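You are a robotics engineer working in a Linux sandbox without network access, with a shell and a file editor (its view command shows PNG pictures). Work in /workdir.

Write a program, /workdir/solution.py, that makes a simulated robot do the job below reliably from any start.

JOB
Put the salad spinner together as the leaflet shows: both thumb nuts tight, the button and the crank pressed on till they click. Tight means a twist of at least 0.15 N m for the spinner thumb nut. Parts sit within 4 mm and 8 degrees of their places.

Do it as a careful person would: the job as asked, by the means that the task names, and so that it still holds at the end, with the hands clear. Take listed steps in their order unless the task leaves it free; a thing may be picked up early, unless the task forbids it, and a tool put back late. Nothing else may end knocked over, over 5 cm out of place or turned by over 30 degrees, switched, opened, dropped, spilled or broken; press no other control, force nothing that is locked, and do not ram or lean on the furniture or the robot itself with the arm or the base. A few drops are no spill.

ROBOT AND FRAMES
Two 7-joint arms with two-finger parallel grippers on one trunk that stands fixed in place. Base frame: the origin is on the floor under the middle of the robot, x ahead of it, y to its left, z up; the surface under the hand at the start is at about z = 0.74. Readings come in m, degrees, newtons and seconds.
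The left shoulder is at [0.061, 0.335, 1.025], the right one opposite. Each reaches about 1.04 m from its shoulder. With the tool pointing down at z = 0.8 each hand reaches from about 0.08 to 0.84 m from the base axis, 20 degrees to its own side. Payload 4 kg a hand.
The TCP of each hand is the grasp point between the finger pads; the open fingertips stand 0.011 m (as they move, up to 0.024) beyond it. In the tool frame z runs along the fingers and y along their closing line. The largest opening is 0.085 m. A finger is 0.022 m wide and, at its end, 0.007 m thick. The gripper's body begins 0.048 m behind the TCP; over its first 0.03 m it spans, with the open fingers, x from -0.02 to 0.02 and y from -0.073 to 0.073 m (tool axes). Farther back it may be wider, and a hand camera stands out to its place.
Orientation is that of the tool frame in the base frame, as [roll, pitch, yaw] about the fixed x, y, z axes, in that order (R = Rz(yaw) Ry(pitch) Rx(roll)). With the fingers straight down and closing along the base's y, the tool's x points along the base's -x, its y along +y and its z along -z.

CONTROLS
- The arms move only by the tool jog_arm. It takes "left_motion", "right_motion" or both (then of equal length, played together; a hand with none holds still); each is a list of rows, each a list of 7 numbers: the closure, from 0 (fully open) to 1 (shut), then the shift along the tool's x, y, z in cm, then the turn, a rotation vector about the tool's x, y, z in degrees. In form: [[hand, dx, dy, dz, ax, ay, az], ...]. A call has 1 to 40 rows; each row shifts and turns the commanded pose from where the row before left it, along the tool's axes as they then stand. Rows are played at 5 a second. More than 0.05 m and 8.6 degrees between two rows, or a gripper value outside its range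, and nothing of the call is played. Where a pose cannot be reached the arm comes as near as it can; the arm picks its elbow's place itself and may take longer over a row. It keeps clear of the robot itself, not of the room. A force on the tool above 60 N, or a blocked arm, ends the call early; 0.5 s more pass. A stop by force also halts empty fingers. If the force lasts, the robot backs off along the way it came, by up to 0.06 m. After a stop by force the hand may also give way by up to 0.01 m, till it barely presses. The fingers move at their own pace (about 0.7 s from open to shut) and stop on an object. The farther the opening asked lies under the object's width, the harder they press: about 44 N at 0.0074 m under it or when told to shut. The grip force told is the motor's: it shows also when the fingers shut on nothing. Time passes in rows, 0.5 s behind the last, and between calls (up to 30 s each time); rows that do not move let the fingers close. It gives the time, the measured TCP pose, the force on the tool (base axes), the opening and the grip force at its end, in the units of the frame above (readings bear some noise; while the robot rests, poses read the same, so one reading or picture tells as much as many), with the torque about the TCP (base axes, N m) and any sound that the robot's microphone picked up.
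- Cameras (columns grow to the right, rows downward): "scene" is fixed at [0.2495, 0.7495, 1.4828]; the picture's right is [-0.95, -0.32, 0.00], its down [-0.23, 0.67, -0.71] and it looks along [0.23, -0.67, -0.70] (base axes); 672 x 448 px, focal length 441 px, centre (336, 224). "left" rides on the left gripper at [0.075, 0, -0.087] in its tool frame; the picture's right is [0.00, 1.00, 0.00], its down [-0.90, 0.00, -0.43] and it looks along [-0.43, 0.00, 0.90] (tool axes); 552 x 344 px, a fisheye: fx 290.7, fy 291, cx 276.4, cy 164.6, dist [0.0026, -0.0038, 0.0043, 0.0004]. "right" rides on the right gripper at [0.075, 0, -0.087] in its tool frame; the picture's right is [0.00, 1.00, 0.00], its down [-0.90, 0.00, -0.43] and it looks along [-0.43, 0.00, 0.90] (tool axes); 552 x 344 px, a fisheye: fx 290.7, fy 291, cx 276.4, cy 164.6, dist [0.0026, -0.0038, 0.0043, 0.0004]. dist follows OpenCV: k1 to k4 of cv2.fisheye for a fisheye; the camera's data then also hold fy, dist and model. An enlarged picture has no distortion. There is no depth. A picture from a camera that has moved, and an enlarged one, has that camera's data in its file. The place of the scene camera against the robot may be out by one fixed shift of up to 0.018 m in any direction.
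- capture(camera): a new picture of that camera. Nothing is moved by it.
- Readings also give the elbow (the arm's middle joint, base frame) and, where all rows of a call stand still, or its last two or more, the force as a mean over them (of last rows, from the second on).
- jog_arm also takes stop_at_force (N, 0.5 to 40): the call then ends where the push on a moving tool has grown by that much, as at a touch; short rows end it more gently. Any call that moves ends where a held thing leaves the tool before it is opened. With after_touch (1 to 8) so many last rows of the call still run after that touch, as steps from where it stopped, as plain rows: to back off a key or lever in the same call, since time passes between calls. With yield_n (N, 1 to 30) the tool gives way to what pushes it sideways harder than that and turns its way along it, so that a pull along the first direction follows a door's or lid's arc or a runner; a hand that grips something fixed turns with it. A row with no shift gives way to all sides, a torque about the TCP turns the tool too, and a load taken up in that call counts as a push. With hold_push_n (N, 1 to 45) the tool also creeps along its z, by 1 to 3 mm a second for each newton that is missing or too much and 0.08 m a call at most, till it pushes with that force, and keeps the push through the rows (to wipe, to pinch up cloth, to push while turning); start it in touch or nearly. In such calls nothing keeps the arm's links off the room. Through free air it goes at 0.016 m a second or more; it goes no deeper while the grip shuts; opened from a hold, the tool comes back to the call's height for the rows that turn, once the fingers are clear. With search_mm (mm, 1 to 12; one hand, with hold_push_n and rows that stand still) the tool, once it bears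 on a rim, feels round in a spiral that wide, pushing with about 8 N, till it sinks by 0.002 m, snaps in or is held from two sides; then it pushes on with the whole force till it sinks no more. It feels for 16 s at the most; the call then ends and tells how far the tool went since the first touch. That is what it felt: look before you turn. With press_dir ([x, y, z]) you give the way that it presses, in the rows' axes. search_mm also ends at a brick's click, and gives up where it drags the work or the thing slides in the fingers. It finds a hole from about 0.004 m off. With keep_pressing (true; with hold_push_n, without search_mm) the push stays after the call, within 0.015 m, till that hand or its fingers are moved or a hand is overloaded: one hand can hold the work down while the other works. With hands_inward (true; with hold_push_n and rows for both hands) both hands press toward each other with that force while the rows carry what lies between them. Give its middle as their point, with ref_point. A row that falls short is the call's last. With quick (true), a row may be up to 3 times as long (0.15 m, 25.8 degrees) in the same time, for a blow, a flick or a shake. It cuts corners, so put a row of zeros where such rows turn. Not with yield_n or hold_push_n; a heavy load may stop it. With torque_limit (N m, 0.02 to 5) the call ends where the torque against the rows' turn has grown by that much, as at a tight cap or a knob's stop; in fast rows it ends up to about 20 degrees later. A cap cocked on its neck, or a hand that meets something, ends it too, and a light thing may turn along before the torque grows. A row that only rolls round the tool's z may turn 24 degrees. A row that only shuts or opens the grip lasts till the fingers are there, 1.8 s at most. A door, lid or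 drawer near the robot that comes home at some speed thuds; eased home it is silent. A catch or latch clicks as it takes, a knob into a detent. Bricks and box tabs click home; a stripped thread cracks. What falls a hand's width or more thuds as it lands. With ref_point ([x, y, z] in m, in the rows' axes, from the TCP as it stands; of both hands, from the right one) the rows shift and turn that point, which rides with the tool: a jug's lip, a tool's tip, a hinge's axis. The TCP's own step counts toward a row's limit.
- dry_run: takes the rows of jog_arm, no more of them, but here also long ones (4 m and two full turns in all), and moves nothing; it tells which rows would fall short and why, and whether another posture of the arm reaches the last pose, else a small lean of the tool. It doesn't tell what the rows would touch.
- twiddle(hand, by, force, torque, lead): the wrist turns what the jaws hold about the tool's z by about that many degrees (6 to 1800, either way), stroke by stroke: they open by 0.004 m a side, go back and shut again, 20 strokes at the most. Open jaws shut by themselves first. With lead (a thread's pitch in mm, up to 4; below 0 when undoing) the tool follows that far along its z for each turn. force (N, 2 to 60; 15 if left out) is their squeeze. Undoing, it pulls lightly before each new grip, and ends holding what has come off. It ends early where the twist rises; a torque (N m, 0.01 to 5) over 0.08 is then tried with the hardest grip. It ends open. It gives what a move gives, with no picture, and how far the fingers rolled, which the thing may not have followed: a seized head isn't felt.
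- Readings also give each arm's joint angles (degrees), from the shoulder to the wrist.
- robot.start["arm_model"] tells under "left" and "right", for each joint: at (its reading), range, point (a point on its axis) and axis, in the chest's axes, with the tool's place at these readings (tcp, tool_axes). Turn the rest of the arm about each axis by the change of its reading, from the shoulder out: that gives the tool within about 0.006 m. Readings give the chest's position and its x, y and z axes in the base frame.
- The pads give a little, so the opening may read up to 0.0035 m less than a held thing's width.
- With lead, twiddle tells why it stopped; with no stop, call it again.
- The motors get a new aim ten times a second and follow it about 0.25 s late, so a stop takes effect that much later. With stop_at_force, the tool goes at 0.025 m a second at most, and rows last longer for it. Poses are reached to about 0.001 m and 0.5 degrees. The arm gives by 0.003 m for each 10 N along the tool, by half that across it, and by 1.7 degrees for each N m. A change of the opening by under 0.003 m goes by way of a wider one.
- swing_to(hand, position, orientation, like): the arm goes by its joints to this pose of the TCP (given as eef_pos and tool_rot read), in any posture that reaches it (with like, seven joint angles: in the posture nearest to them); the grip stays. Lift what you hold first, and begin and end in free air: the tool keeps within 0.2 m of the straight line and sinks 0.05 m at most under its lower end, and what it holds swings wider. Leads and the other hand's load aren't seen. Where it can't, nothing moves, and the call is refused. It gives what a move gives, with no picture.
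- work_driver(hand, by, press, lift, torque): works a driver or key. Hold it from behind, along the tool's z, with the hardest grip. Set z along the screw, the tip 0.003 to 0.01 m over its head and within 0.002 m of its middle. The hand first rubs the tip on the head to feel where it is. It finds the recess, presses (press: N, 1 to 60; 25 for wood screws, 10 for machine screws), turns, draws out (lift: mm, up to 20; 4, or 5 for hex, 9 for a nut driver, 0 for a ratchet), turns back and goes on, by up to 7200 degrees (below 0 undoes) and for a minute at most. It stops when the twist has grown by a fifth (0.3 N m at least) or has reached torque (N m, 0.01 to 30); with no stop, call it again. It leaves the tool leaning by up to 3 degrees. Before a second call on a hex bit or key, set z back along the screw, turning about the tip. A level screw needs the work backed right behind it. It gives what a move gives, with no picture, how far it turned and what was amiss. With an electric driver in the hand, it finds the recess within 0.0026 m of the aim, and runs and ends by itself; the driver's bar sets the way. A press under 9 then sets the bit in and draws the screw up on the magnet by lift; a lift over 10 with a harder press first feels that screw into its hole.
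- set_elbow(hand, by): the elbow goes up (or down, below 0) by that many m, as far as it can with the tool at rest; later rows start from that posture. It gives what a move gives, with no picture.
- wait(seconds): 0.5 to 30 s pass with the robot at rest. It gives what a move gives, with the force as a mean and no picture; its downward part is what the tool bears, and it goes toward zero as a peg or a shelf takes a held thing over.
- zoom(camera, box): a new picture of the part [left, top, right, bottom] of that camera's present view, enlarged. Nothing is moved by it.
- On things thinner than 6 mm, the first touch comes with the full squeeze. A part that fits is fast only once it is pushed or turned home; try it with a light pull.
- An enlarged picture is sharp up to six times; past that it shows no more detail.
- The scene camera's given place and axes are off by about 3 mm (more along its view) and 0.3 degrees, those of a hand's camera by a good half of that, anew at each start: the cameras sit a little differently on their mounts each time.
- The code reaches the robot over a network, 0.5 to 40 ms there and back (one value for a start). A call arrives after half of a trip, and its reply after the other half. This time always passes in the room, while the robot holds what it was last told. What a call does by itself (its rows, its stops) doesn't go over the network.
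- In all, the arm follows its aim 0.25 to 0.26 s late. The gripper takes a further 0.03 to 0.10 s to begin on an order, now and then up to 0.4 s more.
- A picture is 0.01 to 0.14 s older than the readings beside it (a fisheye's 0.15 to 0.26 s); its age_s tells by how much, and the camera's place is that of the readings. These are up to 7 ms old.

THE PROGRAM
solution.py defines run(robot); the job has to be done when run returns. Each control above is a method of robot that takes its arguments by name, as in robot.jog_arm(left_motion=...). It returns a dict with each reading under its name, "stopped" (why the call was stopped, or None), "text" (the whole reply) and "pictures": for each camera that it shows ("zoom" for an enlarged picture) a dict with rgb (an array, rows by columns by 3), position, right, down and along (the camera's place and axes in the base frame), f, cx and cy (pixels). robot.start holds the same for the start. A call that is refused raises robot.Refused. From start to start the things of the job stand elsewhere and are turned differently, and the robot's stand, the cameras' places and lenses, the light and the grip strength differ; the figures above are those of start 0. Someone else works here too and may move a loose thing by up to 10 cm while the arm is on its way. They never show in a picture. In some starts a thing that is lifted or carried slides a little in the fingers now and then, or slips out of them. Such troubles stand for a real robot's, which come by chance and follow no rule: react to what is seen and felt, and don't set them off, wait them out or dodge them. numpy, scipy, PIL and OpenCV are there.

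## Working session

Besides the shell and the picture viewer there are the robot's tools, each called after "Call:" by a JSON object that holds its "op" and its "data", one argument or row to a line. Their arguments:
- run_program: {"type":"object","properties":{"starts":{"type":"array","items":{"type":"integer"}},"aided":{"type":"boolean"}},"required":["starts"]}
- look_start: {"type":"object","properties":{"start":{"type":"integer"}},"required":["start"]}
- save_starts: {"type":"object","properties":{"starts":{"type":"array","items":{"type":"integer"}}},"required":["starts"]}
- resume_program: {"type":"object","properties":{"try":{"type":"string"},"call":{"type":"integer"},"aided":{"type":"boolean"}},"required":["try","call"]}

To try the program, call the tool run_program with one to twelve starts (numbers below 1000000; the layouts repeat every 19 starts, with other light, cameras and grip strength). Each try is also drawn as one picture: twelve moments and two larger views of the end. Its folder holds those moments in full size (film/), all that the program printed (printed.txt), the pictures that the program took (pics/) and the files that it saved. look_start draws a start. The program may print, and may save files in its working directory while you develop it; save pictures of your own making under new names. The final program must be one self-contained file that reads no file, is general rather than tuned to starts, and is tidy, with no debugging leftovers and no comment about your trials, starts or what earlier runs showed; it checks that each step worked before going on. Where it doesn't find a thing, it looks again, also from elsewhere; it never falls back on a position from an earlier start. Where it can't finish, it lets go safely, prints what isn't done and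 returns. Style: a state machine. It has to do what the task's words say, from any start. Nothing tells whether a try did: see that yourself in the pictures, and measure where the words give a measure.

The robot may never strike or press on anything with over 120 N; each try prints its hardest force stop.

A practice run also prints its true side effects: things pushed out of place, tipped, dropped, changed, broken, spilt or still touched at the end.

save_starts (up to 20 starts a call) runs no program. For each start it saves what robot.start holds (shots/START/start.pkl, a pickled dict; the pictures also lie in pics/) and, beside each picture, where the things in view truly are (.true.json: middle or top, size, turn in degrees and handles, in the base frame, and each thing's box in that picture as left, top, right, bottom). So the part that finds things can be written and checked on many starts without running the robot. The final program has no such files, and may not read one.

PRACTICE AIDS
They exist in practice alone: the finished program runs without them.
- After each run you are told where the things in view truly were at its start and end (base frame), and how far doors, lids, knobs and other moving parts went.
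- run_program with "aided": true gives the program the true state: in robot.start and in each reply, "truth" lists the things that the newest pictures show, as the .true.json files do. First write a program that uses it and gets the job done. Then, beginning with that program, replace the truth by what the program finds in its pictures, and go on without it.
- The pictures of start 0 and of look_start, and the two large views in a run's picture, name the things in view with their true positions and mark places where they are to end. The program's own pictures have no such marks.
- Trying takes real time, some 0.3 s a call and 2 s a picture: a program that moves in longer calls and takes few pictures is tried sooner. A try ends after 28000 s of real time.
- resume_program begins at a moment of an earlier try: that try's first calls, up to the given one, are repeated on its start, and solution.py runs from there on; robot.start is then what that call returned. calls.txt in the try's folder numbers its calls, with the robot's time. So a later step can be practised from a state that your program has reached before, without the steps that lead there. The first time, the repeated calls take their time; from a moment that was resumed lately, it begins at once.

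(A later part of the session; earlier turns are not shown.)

Call:
{"op": "run_program", "data": {
  "starts": [110,111,112,113,114,115,116,117,118,119,120,121]
}}

```text
start 110: the program ran to its end; ended at 1303 s after 1048 calls; force stops 0; side effects: none; picture: runs/025_start110/film.png
truly, at the start (base frame, m): spinner bowl middle [0.531, 0.037, 0.79], turned -98.0 degrees; pivot bush middle [0.459, 0.435, 0.756], turned -114.0 degrees; spinner basket middle [0.636, 0.409, 0.787], turned 81.0 degrees; drive disc middle [0.395, 0.239, 0.769], turned -90.0 degrees; spinner lid middle [0.531, -0.195, 0.771], turned -90.0 degrees; red pinion middle [0.341, 0.08, 0.748], turned 107.0 degrees; blue idler gear middle [0.3, 0.019, 0.748], turned 96.0 degrees; orange crank gear middle [0.329, -0.31, 0.768], turned 94.0 degrees; brake plunger middle [0.459, -0.439, 0.758], turned 42.0 degrees; gear cover middle [0.405, -0.221, 0.759], turned -90.0 degrees; spinner thumb nut middle [0.58, 0.533, 0.747], turned -96.0 degrees; spinner thumb nut middle [0.574, 0.169, 0.755], turned -151.0 degrees; brake button middle [0.539, 0.241, 0.755], turned 101.0 degrees; spinner crank middle [0.307, -0.099, 0.761], turned -151.0 degrees; white salad spinner board middle [0.471, 0.305, 0.744], turned -90.0 degrees; grey salad spinner board middle [0.471, -0.245, 0.752], turned -90.0 degrees
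truly, at the end (base frame, m): spinner bowl middle [0.529, 0.042, 0.79], turned -97.0 degrees; spinner basket middle [0.529, 0.042, 0.786], turned 49.0 degrees; drive disc middle [0.529, 0.042, 0.84], turned -102.0 degrees; spinner lid middle [0.529, 0.041, 0.856], turned -85.0 degrees; orange crank gear middle [0.535, -0.013, 0.863], turned 125.0 degrees; brake plunger middle [0.527, 0.065, 0.861], turned 96.0 degrees; gear cover middle [0.53, 0.034, 0.855], turned -83.0 degrees; spinner thumb nut middle [0.524, 0.097, 0.874], turned -8.0 degrees; spinner thumb nut middle [0.35, 0.1, 0.747], turned 3.0 degrees; brake button middle [0.538, 0.241, 0.755], turned 101.0 degrees; spinner crank middle [0.307, -0.099, 0.761], turned -151.0 degrees; grey salad spinner board middle [0.471, -0.245, 0.752], turned -90.0 degrees; white salad spinner board middle [0.47, 0.305, 0.744], turned -90.0 degrees
Stopped: the thumb nut is no longer where it was; the thumb nut cannot be reached where it is; the right arm could not reach far enough
Not done: thumb nut, brake button, crank
done 10 calls 1048 cpu 106 9:fit:er is no longer where it was 9:put_down 9:fit:t does not go into its place 9:put_down 9:take: close well on the thumb nut 9:search 10:search 10:take:ut is no longer where it was 10:take:ut is no longer where it was 10:find:annot be reached where it is 10:put_down 10:put_down:m could not reach far enough 10:put_down 10:put_down:m could not reach far enough 10:put_down 10:put_down:m could not reach far enough 10:put_down 10:put_down:m could not reach far enough 10:put_down 10:put_down:m could not reach far enough 10:put_down 10:put_down:m could not reach far enough 10:put_down 10:put_down:m could not reach far enough 10:put_down 10:put_down:m could not reach far enough 10:put_down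 10:put_down:m could not reach far enough 10:put_down 10:put_down:m could not reach far enough 10:put_down 10:put_down:m could not reach far enough 10:put_down 10:put_down:m could not reach far enough 10:put_down 10:put_down:m could not reach far enough 10:put_down 10:put_down:m could not reach far enough 10:put_down 10:put_down:m could not reach far enough 10:put_down

start 111: the program ran to its end; ended at 1521 s after 1223 calls; force stops 0; side effects: none; picture: runs/025_start111/film.png
truly, at the start (base frame, m): spinner bowl middle [0.486, -0.067, 0.79], turned 82.0 degrees; pivot bush middle [0.601, 0.222, 0.748], turned 92.0 degrees; spinner basket middle [0.476, 0.39, 0.785], turned -72.0 degrees; drive disc middle [0.357, 0.181, 0.769], turned -85.0 degrees; spinner lid middle [0.491, -0.326, 0.771], turned 179.0 degrees; red pinion middle [0.341, -0.186, 0.752], turned -179.0 degrees; blue idler gear middle [0.254, -0.308, 0.754], turned 151.0 degrees; orange crank gear middle [0.259, -0.149, 0.76], turned 67.0 degrees; brake plunger middle [0.305, -0.57, 0.758], turned 33.0 degrees; gear cover middle [0.355, -0.321, 0.759], turned -90.0 degrees; spinner thumb nut middle [0.54, 0.24, 0.755], turned 159.0 degrees; spinner thumb nut middle [0.544, 0.174, 0.755], turned 30.0 degrees; brake button middle [0.269, 0.005, 0.747], turned -72.0 degrees; spinner crank middle [0.345, -0.551, 0.75], turned 56.0 degrees; grey salad spinner board middle [0.421, -0.345, 0.752], turned -90.0 degrees; white salad spinner board middle [0.417, 0.214, 0.744], turned -91.0 degrees
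truly, at the end (base frame, m): spinner bowl middle [0.485, -0.063, 0.79], turned 82.0 degrees; pivot bush middle [0.485, -0.063, 0.752], turned -34.0 degrees; spinner basket middle [0.485, -0.063, 0.786], turned -139.0 degrees; drive disc middle [0.485, -0.063, 0.84], turned -102.0 degrees; spinner lid middle [0.485, -0.063, 0.856], turned -86.0 degrees; red pinion middle [0.485, -0.063, 0.851], turned 87.0 degrees; blue idler gear middle [0.486, -0.085, 0.851], turned -152.0 degrees; orange crank gear middle [0.489, -0.117, 0.863], turned 49.0 degrees; brake plunger middle [0.483, -0.039, 0.861], turned 64.0 degrees; gear cover middle [0.486, -0.07, 0.855], turned -86.0 degrees; spinner thumb nut middle [0.503, -0.075, 0.874], turned -103.0 degrees; spinner thumb nut middle [0.481, -0.007, 0.874], turned -176.0 degrees; brake button middle [0.483, -0.039, 0.878], turned -82.0 degrees; spinner crank middle [0.399, 0.11, 0.765], turned 172.0 degrees; grey salad spinner board middle [0.421, -0.345, 0.752], turned -90.0 degrees; white salad spinner board middle [0.417, 0.214, 0.744], turned -91.0 degrees
Stopped: the right arm could not reach far enough
Not done: crank
done 12 calls 1223 cpu 75 0:put_down 0:put_down 0:take:sh is no longer where it was 5:put_down 12:put_down 12:put_down 12:put_down:m could not reach far enough 12:put_down 12:recover:m could not reach far enough 12:recover:m could not reach far enough 12:recover:m could not reach far enough 12:recover:m could not reach far enough 12:recover:m could not reach far enough 12:recover:m could not reach far enough 12:recover:m could not reach far enough 12:recover:m could not reach far enough 12:recover:m could not reach far enough 12:recover:m could not reach far enough 12:recover:m could not reach far enough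 12:recover:m could not reach far enough 12:recover:m could not reach far enough 12:recover:m could not reach far enough 12:recover:m could not reach far enough 12:recover:m could not reach far enough

start 112: the program ran to its end; ended at 2343 s after 2203 calls; force stops 0; side effects: none; picture: runs/025_start112/film.png
truly, at the start (base frame, m): spinner bowl middle [0.471, 0.035, 0.79], turned -101.0 degrees; pivot bush middle [0.267, 0.379, 0.756], turned -126.0 degrees; spinner basket middle [0.547, 0.34, 0.787], turned 8.0 degrees; drive disc middle [0.345, 0.239, 0.769], turned -90.0 degrees; spinner lid middle [0.475, -0.192, 0.771], turned -92.0 degrees; red pinion middle [0.44, -0.405, 0.748], turned 0.0 degrees; blue idler gear middle [0.354, -0.102, 0.756], turned 87.0 degrees; orange crank gear middle [0.292, -0.216, 0.768], turned -95.0 degrees; brake plunger middle [0.311, -0.03, 0.758], turned -145.0 degrees; gear cover middle [0.318, -0.336, 0.759], turned -9.0 degrees; spinner thumb nut middle [0.353, 0.451, 0.755], turned 27.0 degrees; spinner thumb nut middle [0.274, 0.056, 0.747], turned -115.0 degrees; brake button middle [0.392, 0.372, 0.755], turned -29.0 degrees; spinner crank middle [0.497, -0.377, 0.765], turned -127.0 degrees; white salad spinner board middle [0.421, 0.305, 0.744], turned -90.0 degrees; grey salad spinner board middle [0.414, -0.24, 0.752], turned -92.0 degrees
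truly, at the end (base frame, m): spinner bowl middle [0.485, 0.0, 0.79], turned -95.0 degrees; spinner basket middle [0.486, 0.001, 0.786], turned -18.0 degrees; drive disc middle [0.485, 0.001, 0.84], turned -96.0 degrees; spinner lid middle [0.444, 0.164, 0.771], turned 160.0 degrees; orange crank gear middle [0.393, 0.181, 0.778], turned 172.0 degrees; brake plunger middle [0.466, 0.156, 0.776], turned 96.0 degrees; gear cover middle [0.437, 0.165, 0.77], turned 161.0 degrees; spinner thumb nut middle [0.504, 0.192, 0.765], turned 172.0 degrees; spinner thumb nut middle [0.274, 0.056, 0.747], turned -115.0 degrees; brake button middle [0.392, 0.373, 0.755], turned -29.0 degrees; spinner crank middle [0.497, -0.377, 0.765], turned -127.0 degrees; grey salad spinner board middle [0.414, -0.24, 0.752], turned -92.0 degrees; white salad spinner board middle [0.421, 0.307, 0.744], turned -90.0 degrees
Stopped: the spinner is no longer where it was; the left arm was stopped on its way; the thumb nut slipped out of the fingers; the thumb nut was not found; the fingers met something on their way to the thumb nut
Not done: thumb nut, thumb nut, brake button, crank
done 9 calls 2203 cpu 181 9:fit:er is no longer where it was 9:put_down:t arm was stopped on its way 9:put_down 9:put_down:t arm was stopped on its way 9:put_down 9:recover:t slipped out of the fingers 9:fit:er is no longer where it was 9:put_down:t arm was stopped on its way 9:put_down 9:put_down 9:search 9:search 9:search 9:search 9:search 9:search:the thumb nut was not found 9:search 9:search 9:search 9:search 9:search 9:search 9:search:the thumb nut was not found 9:search 9:search 9:search 9:search 9:search 9:search 9:search:the thumb nut was not found 9:search 9:search 9:search 9:search 9:search 9:search:the thumb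 nut was not found 9:search 9:search 9:search 9:search 9:search 9:search:the thumb nut was not found 9:search 9:search 9:search 9:search 9:search 9:search 9:search:the thumb nut was not found 9:search 9:search 9:search 9:search 9:search 9:search 9:search 9:search:the thumb nut was not found 9:search 9:search 9:take:n their way to the thumb nut 9:take:n their way to the thumb nut 9:search 9:search 9:search 9:carry:t arm was stopped on its way 9:recover:t slipped out of the fingers

start 113: the program ran to its end; ended at 1194 s after 906 calls; force stops 0; side effects: none; picture: runs/025_start113/film.png
truly, at the start (base frame, m): spinner bowl middle [0.441, 0.018, 0.79], turned -90.0 degrees; pivot bush middle [0.401, 0.506, 0.748], turned -10.0 degrees; spinner basket middle [0.547, 0.404, 0.787], turned 57.0 degrees; drive disc middle [0.328, 0.213, 0.769], turned 180.0 degrees; spinner lid middle [0.481, -0.195, 0.771], turned -90.0 degrees; red pinion middle [0.362, -0.118, 0.756], turned 130.0 degrees; blue idler gear middle [0.353, -0.187, 0.756], turned -18.0 degrees; orange crank gear middle [0.46, -0.386, 0.768], turned 103.0 degrees; brake plunger middle [0.227, -0.385, 0.758], turned 58.0 degrees; gear cover middle [0.332, -0.404, 0.758], turned -167.0 degrees; spinner thumb nut middle [0.358, 0.383, 0.755], turned -94.0 degrees; spinner thumb nut middle [0.264, 0.034, 0.747], turned 67.0 degrees; brake button middle [0.348, 0.493, 0.747], turned 152.0 degrees; spinner crank middle [0.526, -0.402, 0.761], turned -31.0 degrees; white salad spinner board middle [0.421, 0.305, 0.744], turned -90.0 degrees; grey salad spinner board middle [0.421, -0.245, 0.752], turned -90.0 degrees
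truly, at the end (base frame, m): spinner bowl middle [0.439, 0.022, 0.79], turned -90.0 degrees; pivot bush middle [0.439, 0.022, 0.752], turned -70.0 degrees; spinner basket middle [0.439, 0.022, 0.786], turned 14.0 degrees; drive disc middle [0.439, 0.022, 0.84], turned 160.0 degrees; spinner lid middle [0.439, 0.021, 0.856], turned -90.0 degrees; red pinion middle [0.439, 0.021, 0.851], turned 162.0 degrees; blue idler gear middle [0.439, -0.001, 0.851], turned 19.0 degrees; orange crank gear middle [0.439, -0.033, 0.863], turned 137.0 degrees; brake plunger middle [0.439, 0.045, 0.861], turned 144.0 degrees; gear cover middle [0.439, 0.014, 0.855], turned -89.0 degrees; spinner thumb nut middle [0.439, 0.077, 0.874], turned -5.0 degrees; spinner thumb nut middle [0.456, 0.008, 0.874], turned -133.0 degrees; brake button middle [0.439, 0.045, 0.878], turned 60.0 degrees; spinner crank middle [0.418, -0.033, 0.893], turned -89.0 degrees; white salad spinner board middle [0.421, 0.305, 0.744], turned -90.0 degrees; grey salad spinner board middle [0.421, -0.245, 0.752], turned -90.0 degrees
The salad spinner is put together.
done 13 calls 906 cpu 61

start 114: the program ran to its end; ended at 1342 s after 1054 calls; force stops 0; side effects: none; picture: runs/025_start114/film.png
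truly, at the start (base frame, m): spinner bowl middle [0.384, -0.075, 0.79], turned 1.0 degrees; pivot bush middle [0.398, 0.403, 0.748], turned 71.0 degrees; spinner basket middle [0.615, 0.295, 0.787], turned 162.0 degrees; drive disc middle [0.377, 0.146, 0.769], turned 10.0 degrees; spinner lid middle [0.531, -0.295, 0.771], turned -90.0 degrees; red pinion middle [0.304, -0.538, 0.748], turned 22.0 degrees; blue idler gear middle [0.387, -0.219, 0.756], turned 62.0 degrees; orange crank gear middle [0.365, -0.492, 0.768], turned -144.0 degrees; brake plunger middle [0.573, -0.469, 0.766], turned -123.0 degrees; gear cover middle [0.405, -0.321, 0.759], turned -90.0 degrees; spinner thumb nut middle [0.366, 0.451, 0.747], turned 90.0 degrees; spinner thumb nut middle [0.43, 0.308, 0.755], turned -13.0 degrees; brake button middle [0.496, 0.292, 0.755], turned -62.0 degrees; spinner crank middle [0.493, -0.524, 0.757], turned 169.0 degrees; white salad spinner board middle [0.471, 0.205, 0.744], turned -90.0 degrees; grey salad spinner board middle [0.471, -0.345, 0.752], turned -90.0 degrees
truly, at the end (base frame, m): spinner bowl middle [0.385, -0.072, 0.79], turned -1.0 degrees; spinner basket middle [0.385, -0.071, 0.786], turned 121.0 degrees; drive disc middle [0.385, -0.072, 0.84], turned -9.0 degrees; spinner lid middle [0.385, -0.072, 0.856], turned -90.0 degrees; orange crank gear middle [0.385, -0.126, 0.863], turned -104.0 degrees; gear cover middle [0.385, -0.079, 0.855], turned -89.0 degrees; spinner thumb nut middle [0.402, -0.085, 0.874], turned 162.0 degrees; spinner thumb nut middle [0.385, -0.016, 0.874], turned 93.0 degrees; brake button middle [0.385, -0.048, 0.878], turned -124.0 degrees; spinner crank middle [0.364, -0.126, 0.893], turned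 -89.0 degrees; grey salad spinner board middle [0.471, -0.345, 0.752], turned -90.0 degrees; white salad spinner board middle [0.471, 0.205, 0.744], turned -90.0 degrees
The salad spinner is put together.
done 13 calls 1054 cpu 72 4:take:close well on the red pinion 4:search 12:search 12:search

start 115: the program ran to its end; ended at 1340 s after 1114 calls; force stops 0; side effects: none; picture: runs/025_start115/film.png
truly, at the start (base frame, m): spinner bowl middle [0.588, -0.072, 0.79], turned -95.0 degrees; pivot bush middle [0.586, 0.133, 0.756], turned -96.0 degrees; spinner basket middle [0.713, 0.303, 0.787], turned -158.0 degrees; drive disc middle [0.485, 0.132, 0.769], turned -90.0 degrees; spinner lid middle [0.63, -0.287, 0.771], turned -89.0 degrees; red pinion middle [0.465, -0.049, 0.748], turned -151.0 degrees; blue idler gear middle [0.657, -0.407, 0.756], turned -158.0 degrees; orange crank gear middle [0.421, -0.113, 0.76], turned -34.0 degrees; brake plunger middle [0.694, -0.608, 0.758], turned 161.0 degrees; gear cover middle [0.461, -0.468, 0.759], turned 32.0 degrees; spinner thumb nut middle [0.419, 0.004, 0.747], turned -117.0 degrees; spinner thumb nut middle [0.689, 0.103, 0.755], turned -19.0 degrees; brake button middle [0.665, 0.435, 0.747], turned 138.0 degrees; spinner crank middle [0.41, -0.197, 0.761], turned -86.0 degrees; white salad spinner board middle [0.561, 0.198, 0.744], turned -90.0 degrees; grey salad spinner board middle [0.57, -0.338, 0.752], turned -89.0 degrees
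truly, at the end (base frame, m): spinner bowl middle [0.588, -0.072, 0.79], turned -95.0 degrees; pivot bush middle [0.588, -0.072, 0.752], turned -116.0 degrees; spinner basket middle [0.587, -0.072, 0.786], turned 169.0 degrees; drive disc middle [0.587, -0.072, 0.84], turned -99.0 degrees; spinner lid middle [0.588, -0.071, 0.856], turned -90.0 degrees; red pinion middle [0.587, -0.071, 0.851], turned 28.0 degrees; blue idler gear middle [0.588, -0.093, 0.851], turned -108.0 degrees; orange crank gear middle [0.588, -0.125, 0.863], turned -74.0 degrees; brake plunger middle [0.588, -0.048, 0.861], turned -89.0 degrees; gear cover middle [0.589, -0.078, 0.855], turned -90.0 degrees; spinner thumb nut middle [0.605, -0.084, 0.874], turned -66.0 degrees; spinner thumb nut middle [0.588, -0.015, 0.874], turned 129.0 degrees; brake button middle [0.588, -0.048, 0.879], turned 63.0 degrees; spinner crank middle [0.566, -0.125, 0.892], turned -89.0 degrees; white salad spinner board middle [0.561, 0.198, 0.744], turned -90.0 degrees; grey salad spinner board middle [0.57, -0.338, 0.752], turned -89.0 degrees
The salad spinner is put together.
done 13 calls 1114 cpu 57

start 116: the program ran to its end; ended at 1254 s after 939 calls; force stops 0; side effects: none; picture: runs/025_start116/film.png
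truly, at the start (base frame, m): spinner bowl middle [0.503, 0.13, 0.79], turned -81.0 degrees; pivot bush middle [0.28, 0.482, 0.748], turned 17.0 degrees; spinner basket middle [0.584, 0.495, 0.787], turned 74.0 degrees; drive disc middle [0.395, 0.339, 0.769], turned -90.0 degrees; spinner lid middle [0.531, -0.095, 0.771], turned -90.0 degrees; red pinion middle [0.317, 0.052, 0.748], turned -107.0 degrees; blue idler gear middle [0.523, -0.34, 0.748], turned -175.0 degrees; orange crank gear middle [0.289, -0.041, 0.76], turned -75.0 degrees; brake plunger middle [0.493, -0.222, 0.766], turned -178.0 degrees; gear cover middle [0.405, -0.121, 0.759], turned -90.0 degrees; spinner thumb nut middle [0.356, 0.176, 0.747], turned -129.0 degrees; spinner thumb nut middle [0.435, 0.512, 0.755], turned 151.0 degrees; brake button middle [0.528, 0.345, 0.755], turned 47.0 degrees; spinner crank middle [0.38, -0.287, 0.765], turned 78.0 degrees; grey salad spinner board middle [0.471, -0.145, 0.752], turned -90.0 degrees; white salad spinner board middle [0.471, 0.405, 0.744], turned -90.0 degrees
truly, at the end (base frame, m): spinner bowl middle [0.504, 0.132, 0.79], turned -82.0 degrees; pivot bush middle [0.503, 0.131, 0.752], turned -74.0 degrees; spinner basket middle [0.504, 0.131, 0.786], turned 30.0 degrees; drive disc middle [0.504, 0.132, 0.84], turned -115.0 degrees; spinner lid middle [0.504, 0.131, 0.856], turned -93.0 degrees; red pinion middle [0.504, 0.132, 0.851], turned -19.0 degrees; blue idler gear middle [0.503, 0.109, 0.851], turned -113.0 degrees; orange crank gear middle [0.502, 0.077, 0.863], turned -95.0 degrees; brake plunger middle [0.505, 0.155, 0.861], turned -51.0 degrees; gear cover middle [0.504, 0.124, 0.855], turned -92.0 degrees;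 spinner thumb nut middle [0.52, 0.118, 0.874], turned 108.0 degrees; spinner thumb nut middle [0.506, 0.187, 0.874], turned -110.0 degrees; brake button middle [0.505, 0.155, 0.879], turned -17.0 degrees; spinner crank middle [0.48, 0.078, 0.892], turned -93.0 degrees; white salad spinner board middle [0.471, 0.405, 0.744], turned -90.0 degrees; grey salad spinner board middle [0.471, -0.145, 0.752], turned -90.0 degrees
The salad spinner is put together.
done 13 calls 939 cpu 79 12:carry:t arm was stopped on its way 12:recover:k slipped out of the fingers 12:search 12:put_down

start 117: the program ran to its end; ended at 1526 s after 1160 calls; force stops 0; side effects: none; picture: runs/025_start117/film.png
truly, at the start (base frame, m): spinner bowl middle [0.544, 0.027, 0.79], turned 175.0 degrees; pivot bush middle [0.299, 0.462, 0.748], turned 54.0 degrees; spinner basket middle [0.609, 0.449, 0.787], turned -123.0 degrees; drive disc middle [0.395, 0.239, 0.769], turned -90.0 degrees; spinner lid middle [0.531, -0.195, 0.771], turned -90.0 degrees; red pinion middle [0.301, -0.331, 0.752], turned -100.0 degrees; blue idler gear middle [0.323, -0.047, 0.748], turned 137.0 degrees; orange crank gear middle [0.537, -0.432, 0.76], turned 179.0 degrees; brake plunger middle [0.338, -0.404, 0.758], turned 105.0 degrees; gear cover middle [0.405, -0.221, 0.759], turned -90.0 degrees; spinner thumb nut middle [0.52, 0.196, 0.755], turned 73.0 degrees; spinner thumb nut middle [0.282, 0.18, 0.747], turned -153.0 degrees; brake button middle [0.349, 0.348, 0.755], turned -105.0 degrees; spinner crank middle [0.534, -0.387, 0.758], turned 146.0 degrees; grey salad spinner board middle [0.471, -0.245, 0.752], turned -90.0 degrees; white salad spinner board middle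 [0.471, 0.305, 0.744], turned -90.0 degrees
truly, at the end (base frame, m): spinner bowl middle [0.542, 0.031, 0.79], turned 178.0 degrees; spinner basket middle [0.541, 0.031, 0.786], turned -170.0 degrees; drive disc middle [0.541, 0.032, 0.84], turned -104.0 degrees; spinner lid middle [0.542, 0.031, 0.856], turned -89.0 degrees; orange crank gear middle [0.543, -0.022, 0.863], turned -134.0 degrees; brake plunger middle [0.542, 0.055, 0.861], turned -118.0 degrees; gear cover middle [0.542, 0.026, 0.855], turned -88.0 degrees; spinner thumb nut middle [0.541, 0.087, 0.874], turned -156.0 degrees; spinner thumb nut middle [0.559, 0.019, 0.874], turned 61.0 degrees; brake button middle [0.542, 0.055, 0.878], turned -168.0 degrees; spinner crank middle [0.522, -0.022, 0.892], turned -90.0 degrees; white salad spinner board middle [0.471, 0.305, 0.744], turned -90.0 degrees; grey salad spinner board middle [0.471, -0.245, 0.752], turned -90.0 degrees
The salad spinner is put together.
done 13 calls 1160 cpu 93 0:take:sh is no longer where it was 0:search 0:put_down 3:carry:t arm was stopped on its way 3:recover:d slipped out of the fingers 4:put_down 11:carry:t arm was stopped on its way 11:recover:n slipped out of the fingers 11:search 12:put_down 12:put_down 12:put_down 12:carry:t arm was stopped on its way 12:recover:k slipped out of the fingers 12:search

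start 118: the program ran to its end; ended at 4227 s after 2178 calls; force stops 0; side effects: none; picture: runs/025_start118/film.png
truly, at the start (base frame, m): spinner bowl middle [0.405, 0.008, 0.79], turned -1.0 degrees; pivot bush middle [0.522, 0.196, 0.756], turned 129.0 degrees; spinner basket middle [0.526, 0.45, 0.787], turned -129.0 degrees; drive disc middle [0.395, 0.239, 0.769], turned -90.0 degrees; spinner lid middle [0.531, -0.195, 0.771], turned -90.0 degrees; red pinion middle [0.543, 0.141, 0.748], turned 158.0 degrees; blue idler gear middle [0.281, -0.052, 0.748], turned -127.0 degrees; orange crank gear middle [0.4, -0.453, 0.76], turned 100.0 degrees; brake plunger middle [0.296, -0.212, 0.758], turned -168.0 degrees; gear cover middle [0.405, -0.221, 0.759], turned -90.0 degrees; spinner thumb nut middle [0.613, 0.19, 0.755], turned -49.0 degrees; spinner thumb nut middle [0.304, 0.364, 0.751], turned 70.0 degrees; brake button middle [0.409, 0.136, 0.747], turned -178.0 degrees; spinner crank middle [0.545, -0.382, 0.765], turned -117.0 degrees; grey salad spinner board middle [0.471, -0.245, 0.752], turned -90.0 degrees; white salad spinner board middle [0.471, 0.305, 0.744], turned -90.0 degrees
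truly, at the end (base frame, m): spinner bowl middle [0.397, 0.014, 0.79], turned -13.0 degrees; pivot bush middle [0.396, 0.014, 0.752], turned 92.0 degrees; spinner basket middle [0.396, 0.014, 0.786], turned 161.0 degrees; drive disc middle [0.396, 0.014, 0.84], turned -120.0 degrees; spinner lid middle [0.397, 0.014, 0.856], turned -96.0 degrees; red pinion middle [0.396, 0.014, 0.851], turned -118.0 degrees; blue idler gear middle [0.394, -0.008, 0.851], turned -57.0 degrees; orange crank gear middle [0.391, -0.04, 0.863], turned 145.0 degrees; brake plunger middle [0.399, 0.038, 0.861], turned -150.0 degrees; gear cover middle [0.396, 0.008, 0.855], turned -95.0 degrees; spinner thumb nut middle [0.402, 0.07, 0.874], turned 88.0 degrees; spinner thumb nut middle [0.412, -0.001, 0.874], turned -106.0 degrees; brake button middle [0.409, 0.136, 0.747], turned -178.0 degrees; spinner crank middle [0.545, -0.382, 0.765], turned -117.0 degrees; white salad spinner board middle [0.471, 0.305, 0.744], turned -90.0 degrees; grey salad spinner board middle [0.471, -0.245, 0.752], turned -90.0 degrees
Stopped: the thumb nut does not go into its place; the thumb nut does not get tight
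Not done: thumb nut, brake button, crank
done 10 calls 2178 cpu 95 10:fit:t does not go into its place 10:put_down 10:put_down 10:screw:thumb nut does not get tight 10:screw:thumb nut does not get tight 10:screw:thumb nut does not get tight 10:screw:thumb nut does not get tight 10:screw:thumb nut does not get tight 10:screw:thumb nut does not get tight 10:screw:thumb nut does not get tight 10:screw:thumb nut does not get tight 10:screw:thumb nut does not get tight 10:screw:thumb nut does not get tight 10:screw:thumb nut does not get tight 10:screw:thumb nut does not get tight 10:screw:thumb nut does not get tight 10:screw:thumb nut does not get tight 10:screw:thumb nut does not get tight 10:screw:thumb nut does not get tight

start 119: the program ran to its end; ended at 1370 s after 1067 calls; force stops 0; side effects: none; picture: runs/025_start119/film.png
truly, at the start (base frame, m): spinner bowl middle [0.507, -0.018, 0.79], turned -80.0 degrees; pivot bush middle [0.622, 0.211, 0.756], turned 178.0 degrees; spinner basket middle [0.459, 0.389, 0.787], turned -47.0 degrees; drive disc middle [0.395, 0.189, 0.769], turned -90.0 degrees; spinner lid middle [0.473, -0.26, 0.771], turned -79.0 degrees; red pinion middle [0.317, -0.217, 0.756], turned 170.0 degrees; blue idler gear middle [0.471, -0.444, 0.756], turned -64.0 degrees; orange crank gear middle [0.363, -0.062, 0.76], turned 33.0 degrees; brake plunger middle [0.294, -0.289, 0.758], turned 66.0 degrees; gear cover middle [0.36, -0.474, 0.756], turned 143.0 degrees; spinner thumb nut middle [0.583, 0.111, 0.755], turned 171.0 degrees; spinner thumb nut middle [0.35, 0.02, 0.747], turned 133.0 degrees; brake button middle [0.326, 0.362, 0.755], turned 23.0 degrees; spinner crank middle [0.55, -0.469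, 0.75], turned -144.0 degrees; grey salad spinner board middle [0.471, -0.295, 0.752], turned -90.0 degrees; white salad spinner board middle [0.471, 0.255, 0.744], turned -90.0 degrees
truly, at the end (base frame, m): spinner bowl middle [0.505, -0.015, 0.79], turned -83.0 degrees; pivot bush middle [0.505, -0.014, 0.752], turned 175.0 degrees; spinner basket middle [0.505, -0.015, 0.786], turned -95.0 degrees; drive disc middle [0.505, -0.015, 0.84], turned -113.0 degrees; spinner lid middle [0.504, -0.015, 0.856], turned -95.0 degrees; red pinion middle [0.504, -0.015, 0.851], turned 90.0 degrees; blue idler gear middle [0.502, -0.037, 0.851], turned 10.0 degrees; orange crank gear middle [0.5, -0.069, 0.863], turned -79.0 degrees; brake plunger middle [0.507, 0.009, 0.861], turned 87.0 degrees; gear cover middle [0.504, -0.022, 0.855], turned -94.0 degrees; spinner thumb nut middle [0.51, 0.041, 0.874], turned -121.0 degrees; spinner thumb nut middle [0.52, -0.029, 0.874], turned -76.0 degrees; brake button middle [0.507, 0.009, 0.878], turned -59.0 degrees; spinner crank middle [0.479, -0.067, 0.893], turned -94.0 degrees; grey salad spinner board middle [0.471, -0.295, 0.752], turned -90.0 degrees; white salad spinner board middle [0.471, 0.255, 0.744], turned -90.0 degrees
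The salad spinner is put together.
done 13 calls 1067 cpu 73 12:put_down 12:put_down

start 120: the program ran to its end; ended at 1283 s after 987 calls; force stops 0; side effects: none; picture: runs/025_start120/film.png
truly, at the start (base frame, m): spinner bowl middle [0.513, -0.028, 0.79], turned -84.0 degrees; pivot bush middle [0.58, 0.089, 0.748], turned -1.0 degrees; spinner basket middle [0.401, 0.443, 0.784], turned 117.0 degrees; drive disc middle [0.349, 0.204, 0.769], turned -176.0 degrees; spinner lid middle [0.531, -0.245, 0.771], turned -90.0 degrees; red pinion middle [0.324, -0.07, 0.748], turned -49.0 degrees; blue idler gear middle [0.418, -0.452, 0.754], turned 30.0 degrees; orange crank gear middle [0.292, -0.25, 0.764], turned 70.0 degrees; brake plunger middle [0.387, -0.149, 0.766], turned 52.0 degrees; gear cover middle [0.405, -0.271, 0.759], turned -90.0 degrees; spinner thumb nut middle [0.341, 0.01, 0.747], turned -137.0 degrees; spinner thumb nut middle [0.619, 0.099, 0.752], turned -16.0 degrees; brake button middle [0.547, 0.291, 0.755], turned -120.0 degrees; spinner crank middle [0.496, -0.507, 0.757], turned 149.0 degrees; grey salad spinner board middle [0.471, -0.295, 0.752], turned -90.0 degrees; white salad spinner board middle [0.471, 0.255, 0.744], turned -90.0 degrees
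truly, at the end (base frame, m): spinner bowl middle [0.514, -0.025, 0.79], turned -84.0 degrees; spinner basket middle [0.514, -0.025, 0.786], turned 41.0 degrees; drive disc middle [0.514, -0.025, 0.84], turned 173.0 degrees; spinner lid middle [0.514, -0.025, 0.856], turned -94.0 degrees; orange crank gear middle [0.51, -0.079, 0.863], turned 41.0 degrees; brake plunger middle [0.516, -0.001, 0.861], turned 77.0 degrees; gear cover middle [0.514, -0.032, 0.855], turned -94.0 degrees; spinner thumb nut middle [0.518, 0.031, 0.874], turned 41.0 degrees; spinner thumb nut middle [0.53, -0.039, 0.874], turned -113.0 degrees; brake button middle [0.516, -0.001, 0.879], turned 178.0 degrees; spinner crank middle [0.489, -0.077, 0.892], turned -94.0 degrees; white salad spinner board middle [0.471, 0.255, 0.744], turned -90.0 degrees; grey salad spinner board middle [0.471, -0.295, 0.752], turned -90.0 degrees
The salad spinner is put together.
done 13 calls 987 cpu 75 0:put_down 0:put_down 0:put_down 11:search

start 121: the program ran to its end; ended at 1367 s after 1099 calls; force stops 0; side effects: none; picture: runs/025_start121/film.png
truly, at the start (base frame, m): spinner bowl middle [0.425, -0.131, 0.79], turned -94.0 degrees; pivot bush middle [0.292, -0.031, 0.748], turned 161.0 degrees; spinner basket middle [0.486, 0.296, 0.787], turned -25.0 degrees; drive disc middle [0.345, 0.089, 0.769], turned -90.0 degrees; spinner lid middle [0.481, -0.345, 0.771], turned -90.0 degrees; red pinion middle [0.558, -0.152, 0.748], turned -117.0 degrees; blue idler gear middle [0.359, -0.264, 0.756], turned 130.0 degrees; orange crank gear middle [0.371, -0.486, 0.768], turned 44.0 degrees; brake plunger middle [0.233, -0.248, 0.746], turned 90.0 degrees;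 gear cover middle [0.355, -0.371, 0.759], turned -90.0 degrees; spinner thumb nut middle [0.266, 0.253, 0.755], turned -108.0 degrees; spinner thumb nut middle [0.477, 0.148, 0.755], turned 7.0 degrees; brake button middle [0.269, 0.2, 0.755], turned -41.0 degrees; spinner crank middle [0.518, -0.629, 0.757], turned 120.0 degrees; grey salad spinner board middle [0.421, -0.395, 0.752], turned -90.0 degrees; white salad spinner board middle [0.421, 0.155, 0.744], turned -90.0 degrees
truly, at the end (base frame, m): spinner bowl middle [0.427, -0.127, 0.79], turned -95.0 degrees; pivot bush middle [0.427, -0.127, 0.752], turned -167.0 degrees; spinner basket middle [0.428, -0.128, 0.786], turned -68.0 degrees; drive disc middle [0.428, -0.128, 0.84], turned -100.0 degrees; spinner lid middle [0.427, -0.127, 0.856], turned -92.0 degrees; red pinion middle [0.428, -0.127, 0.851], turned 3.0 degrees; blue idler gear middle [0.427, -0.149, 0.851], turned -99.0 degrees; orange crank gear middle [0.426, -0.181, 0.863], turned 87.0 degrees; brake plunger middle [0.428, -0.103, 0.861], turned -171.0 degrees; gear cover middle [0.427, -0.134, 0.855], turned -91.0 degrees; spinner thumb nut middle [0.429, -0.071, 0.874], turned -40.0 degrees; spinner thumb nut middle [0.444, -0.14, 0.874], turned 127.0 degrees; brake button middle [0.428, -0.103, 0.878], turned -91.0 degrees; spinner crank middle [0.404, -0.181, 0.892], turned -90.0 degrees; grey salad spinner board middle [0.421, -0.395, 0.752], turned -90.0 degrees; white salad spinner board middle [0.421, 0.155, 0.744], turned -90.0 degrees
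The salad spinner is put together.
done 13 calls 1099 cpu 68 7:put_down 7:put_down
```

```bash
pkill -f fuzz.py; cd /workdir/dev; ls; cat build.sh; wc -l p*.py; ls /workdir; ls /workdir/tries 2>/dev/null | tail -30
```

```text
Cl.pk
Cr.pk
__pycache__
ba.py
base0.py
build.sh
ed.py
flt.py
fuzz.py
h.py
lib.py
m1.py
m2.py
mock.py
old
old_shapes.py
p1_geo.py
p2_shapes.py
p3_vision.py
p4_arm.py
p5_plan.py
p6_job.py
pecks.py
py
quals.py
replay.py
seg
sg
t1.py
t2.py
t3.py
t4.py
t5.py
t6.py
t7.py
t8.py
t9.py
times.py
torq.py
x1.py
x2.py
x3.py
x4.py
x5.py
x6.py
x7.py
x8.py
#!/bin/bash
cd /workdir/dev; cat p[0-9]*.py "$@" > ../solution.py; python3 -m py_compile ../solution.py
   187 p1_geo.py
   171 p2_shapes.py
   618 p3_vision.py
   241 p4_arm.py
   341 p5_plan.py
   683 p6_job.py
    11 pecks.py
  2252 total
__pycache__
dev
dev_015
dev_019
dev_020
dev_021
dev_025
m1.png
m2.png
mont.py
pics
runs
sheet0.png
sheet1.png
sheet2.png
sheet3.png
shots
solution.py
start0
tab.py
```

```bash
cd /workdir/dev; ./build.sh; cd /workdir/runs; ls -ld --time-style=full-iso 019* 020* 021* 022* 023* 024* 025* | awk '{print $6,$7,$9}' | cut -c1-19,30-; for d in 025*; do echo $d $(wc -l < $d/calls.txt) $(ls $d/pics | wc -l) $(tail -1 $d/calls.txt | cut -c1-60); done; cat /workdir/dev/h.py | head -60
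```

```text
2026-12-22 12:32:58 019_start1
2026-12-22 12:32:58 019_start12
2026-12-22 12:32:58 019_start13
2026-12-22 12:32:58 019_start16
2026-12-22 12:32:58 019_start18
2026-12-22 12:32:58 019_start3
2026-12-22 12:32:58 019_start5
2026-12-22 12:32:58 019_start6
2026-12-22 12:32:58 019_start7
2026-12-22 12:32:58 019_start8
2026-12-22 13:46:09 020_start1
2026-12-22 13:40:18 020_start19
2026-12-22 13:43:49 020_start21
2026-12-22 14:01:35 020_start23
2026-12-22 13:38:39 020_start28
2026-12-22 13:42:30 020_start29
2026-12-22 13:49:48 020_start30
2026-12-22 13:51:05 020_start33
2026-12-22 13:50:27 020_start34
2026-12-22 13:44:49 020_start36
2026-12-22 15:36:08 021_start100
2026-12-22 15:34:49 021_start101
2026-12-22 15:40:03 021_start102
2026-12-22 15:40:57 021_start103
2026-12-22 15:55:08 021_start104
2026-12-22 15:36:47 021_start105
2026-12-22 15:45:35 021_start106
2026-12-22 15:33:31 021_start107
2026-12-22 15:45:34 021_start108
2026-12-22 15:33:27 021_start109
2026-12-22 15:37:21 021_start3
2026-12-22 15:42:21 021_start30
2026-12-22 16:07:14 022_start108
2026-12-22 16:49:50 023_start101
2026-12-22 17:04:18 024_start102
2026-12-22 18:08:33 025_start110
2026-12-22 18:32:17 025_start111
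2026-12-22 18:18:09 025_start112
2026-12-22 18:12:20 025_start113
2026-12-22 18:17:50 025_start114
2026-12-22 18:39:05 025_start115
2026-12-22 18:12:06 025_start116
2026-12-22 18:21:52 025_start117
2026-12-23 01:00:00 025_start118
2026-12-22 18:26:36 025_start119
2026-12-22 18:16:57 025_start120
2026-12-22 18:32:06 025_start121
025_start110 1048 370 1048 1303.1 s jog_arm
025_start111 1223 336 1223 1521.3 s jog_arm
025_start112 2203 1216 2203 2343.1 s jog_arm
025_start113 906 298 906 1193.9 s swing_to
025_start114 1054 364 1054 1342.3 s jog_arm
025_start115 1114 284 1114 1340.1 s jog_arm
025_start116 939 306 939 1254.0 s jog_arm
025_start117 1160 392 1160 1526.5 s jog_arm
025_start118 2178 378 2178 4227.0 s jog_arm
025_start119 1067 290 1067 1369.8 s jog_arm
025_start120 987 318 987 1282.8 s jog_arm
025_start121 1099 302 1099 1366.6 s jog_arm


# ---- development harness
import pickle, time, sys, os, traceback
LOG = sys.stdout if 'DEVLOG' in os.environ else open('log.txt', 'w', buffering=1)
np.set_printoptions(precision=1, suppress=True, linewidth=220)
TRUE_NAMES = {'bowl': 'spinner bowl', 'basket': 'spinner basket', 'lid': 'spinner lid', 'thumb nut': 'spinner thumb nut', 'crank': 'spinner crank', 'bare lid': 'spinner lid', 'covered lid': 'spinner lid'}
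SHAPES = {k: v for k, v in list(globals().items()) if isinstance(v, Shape)}
def say(*a): print(*a, file=LOG)
def show(shape, T): return '%s c%s foot%.1f tilt%.1f yaw%.1f' % (shape.name, shape.centre(T) * 1e3, T[2, 3] * 1e3, tilt(T), heading(T[:, 0]))
class Proxy:
    def __init__(self, robot, n=0):
        self.robot, self.start, self.Refused, self.n, self.truth, self.t = robot, robot.start, robot.Refused, n, [], 0
        self.out = None if 'DEVLOG' in os.environ else open('replies0000.pkl', 'wb')
        self.keep(robot.start); self.joints = {s: robot.start[s + '_joint angles'] for s in ('left', 'right')}
    def keep(self, r):
        if self.out:
            r = dict(r)
            if r.get('pictures'): r['pictures'] = {k: dict(p, rgb=cv2.imencode('.png', p['rgb'])[1]) for k, p in r['pictures'].items()}
            if self.out.tell() > 3e7: self.out = open('replies%04d.pkl' % self.n, 'wb')
            pickle.dump((self.n, r), self.out); self.out.flush()
    def __getattr__(self, name):
        def call(**kw):
            self.n += 1
            try: r = getattr(self.robot, name)(**kw)
            except self.Refused as e:
                say('  #%d %s REFUSED %s' % (self.n, name, e)); self.keep(dict(refused=str(e))); raise
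            self.keep(r); self.t = r.get('time', self.t)
            if r.get('truth'): self.truth = r['truth']
            side = kw.get('hand') or kw.get('camera') or ('left' if 'left_motion' in kw else 'right' if 'right_motion' in kw else self.__dict__.get('side', 'left'))
            self.side = side; rows = kw.get(side + '_motion'); k = side + '_'
            opts = ' '.join('%s=%s' % (a[:4], b) for a, b in kw.items() if 'motion' not in a and a not in ('camera', 'hand', 'position', 'orientation', 'like'))
            if 'like' in kw: opts += ' from %s like %s got %s' % tuple(np.round(x).astype(int) for x in (self.joints[side], kw['like'], r[k + 'joint angles']))
            if k + 'joint angles' in r: self.joints = {s: r[s + '_joint angles'] for s in ('left', 'right')}
            extra = ' '.join(l for l in r.get('text', '').split('\n') if not l.startswith(('left_', 'right_', 'chest', 'time', 'left joints', 'right joints', 'truth')))[:200]
            if name in ('zoom', 'capture') or k + 'eef_pos' not in r: say('  #%d %s %s %s' % (self.n, name, side[0], opts))
            else:
                l, y = lean_and_yaw(Rotation.from_euler('xyz', r[k + 'tool_rot'], degrees=True).as_matrix())
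                say('  #%d %.0fs %s %s%s %s' % (self.n, self.t, side[0], name[:4], len(rows) if rows else '', opts), np.array(r[k + 'eef_pos']) * 1e3, 'yaw%.1f' % y, np.degrees(l[:2]), 'F', np.array(r[k + 'force']), 'Mz%.2f gap%.1f/%.0fN j7 %.0f el' % (r[k + 'moment'][2], r[k + 'finger_gap'] * 1e3, r[k + 'gripper_force'], r[k + 'joint angles'][6]), np.round(np.array(r[k + 'elbow']) * 100).astype(int), extra)
            return r
        return call
def versus(shape, T):
    L = [t for t in (PROXY.truth if PROXY else []) if t['name'] == TRUE_NAMES.get(shape.name, shape.name)]
    if not L: return ''
    t = min(L, key=lambda t: np.linalg.norm(t['centre'] - shape.centre(T)))
    d = (shape.centre(T) - t['centre']) * 1e3; d[2] = (shape.lowest(T) - t['foot_top_z'][0]) * 1e3
    return '| err %s true tilt %s yaw %s' % (d, t.get('tilt'), t.get('yaw'))
DEPTH = [0]
def traced(name):
    f = globals()[name]
    def g(*a, **k):
        DEPTH[0] += 1; t0 = time.process_time()
        try: r = f(*a, **k)
        finally: DEPTH[0] -= 1
        if not DEPTH[0]:
            if name in ('measure', 'best_fit'): say('    %s[%s] q%.2f' % (name, sys._getframe(1).f_code.co_name, r[0]), show(a[0], r[1]), versus(a[0], r[1]))
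            elif name == 'calibration': say('    calibration', None if r is None else (r[:3, 3] * 1e3, np.degrees(rotvec(r[:3, :3])) * 10))
            elif name == 'sightings': say('    sightings', a[0].name, [('%.2f' % q, a[0].centre(T) * 1e3) for q, T in r[:4]])
            elif name in ('plan_fitting', 'plan_turning'):
                G = r if name == 'plan_fitting' or r is None else r[0]
```

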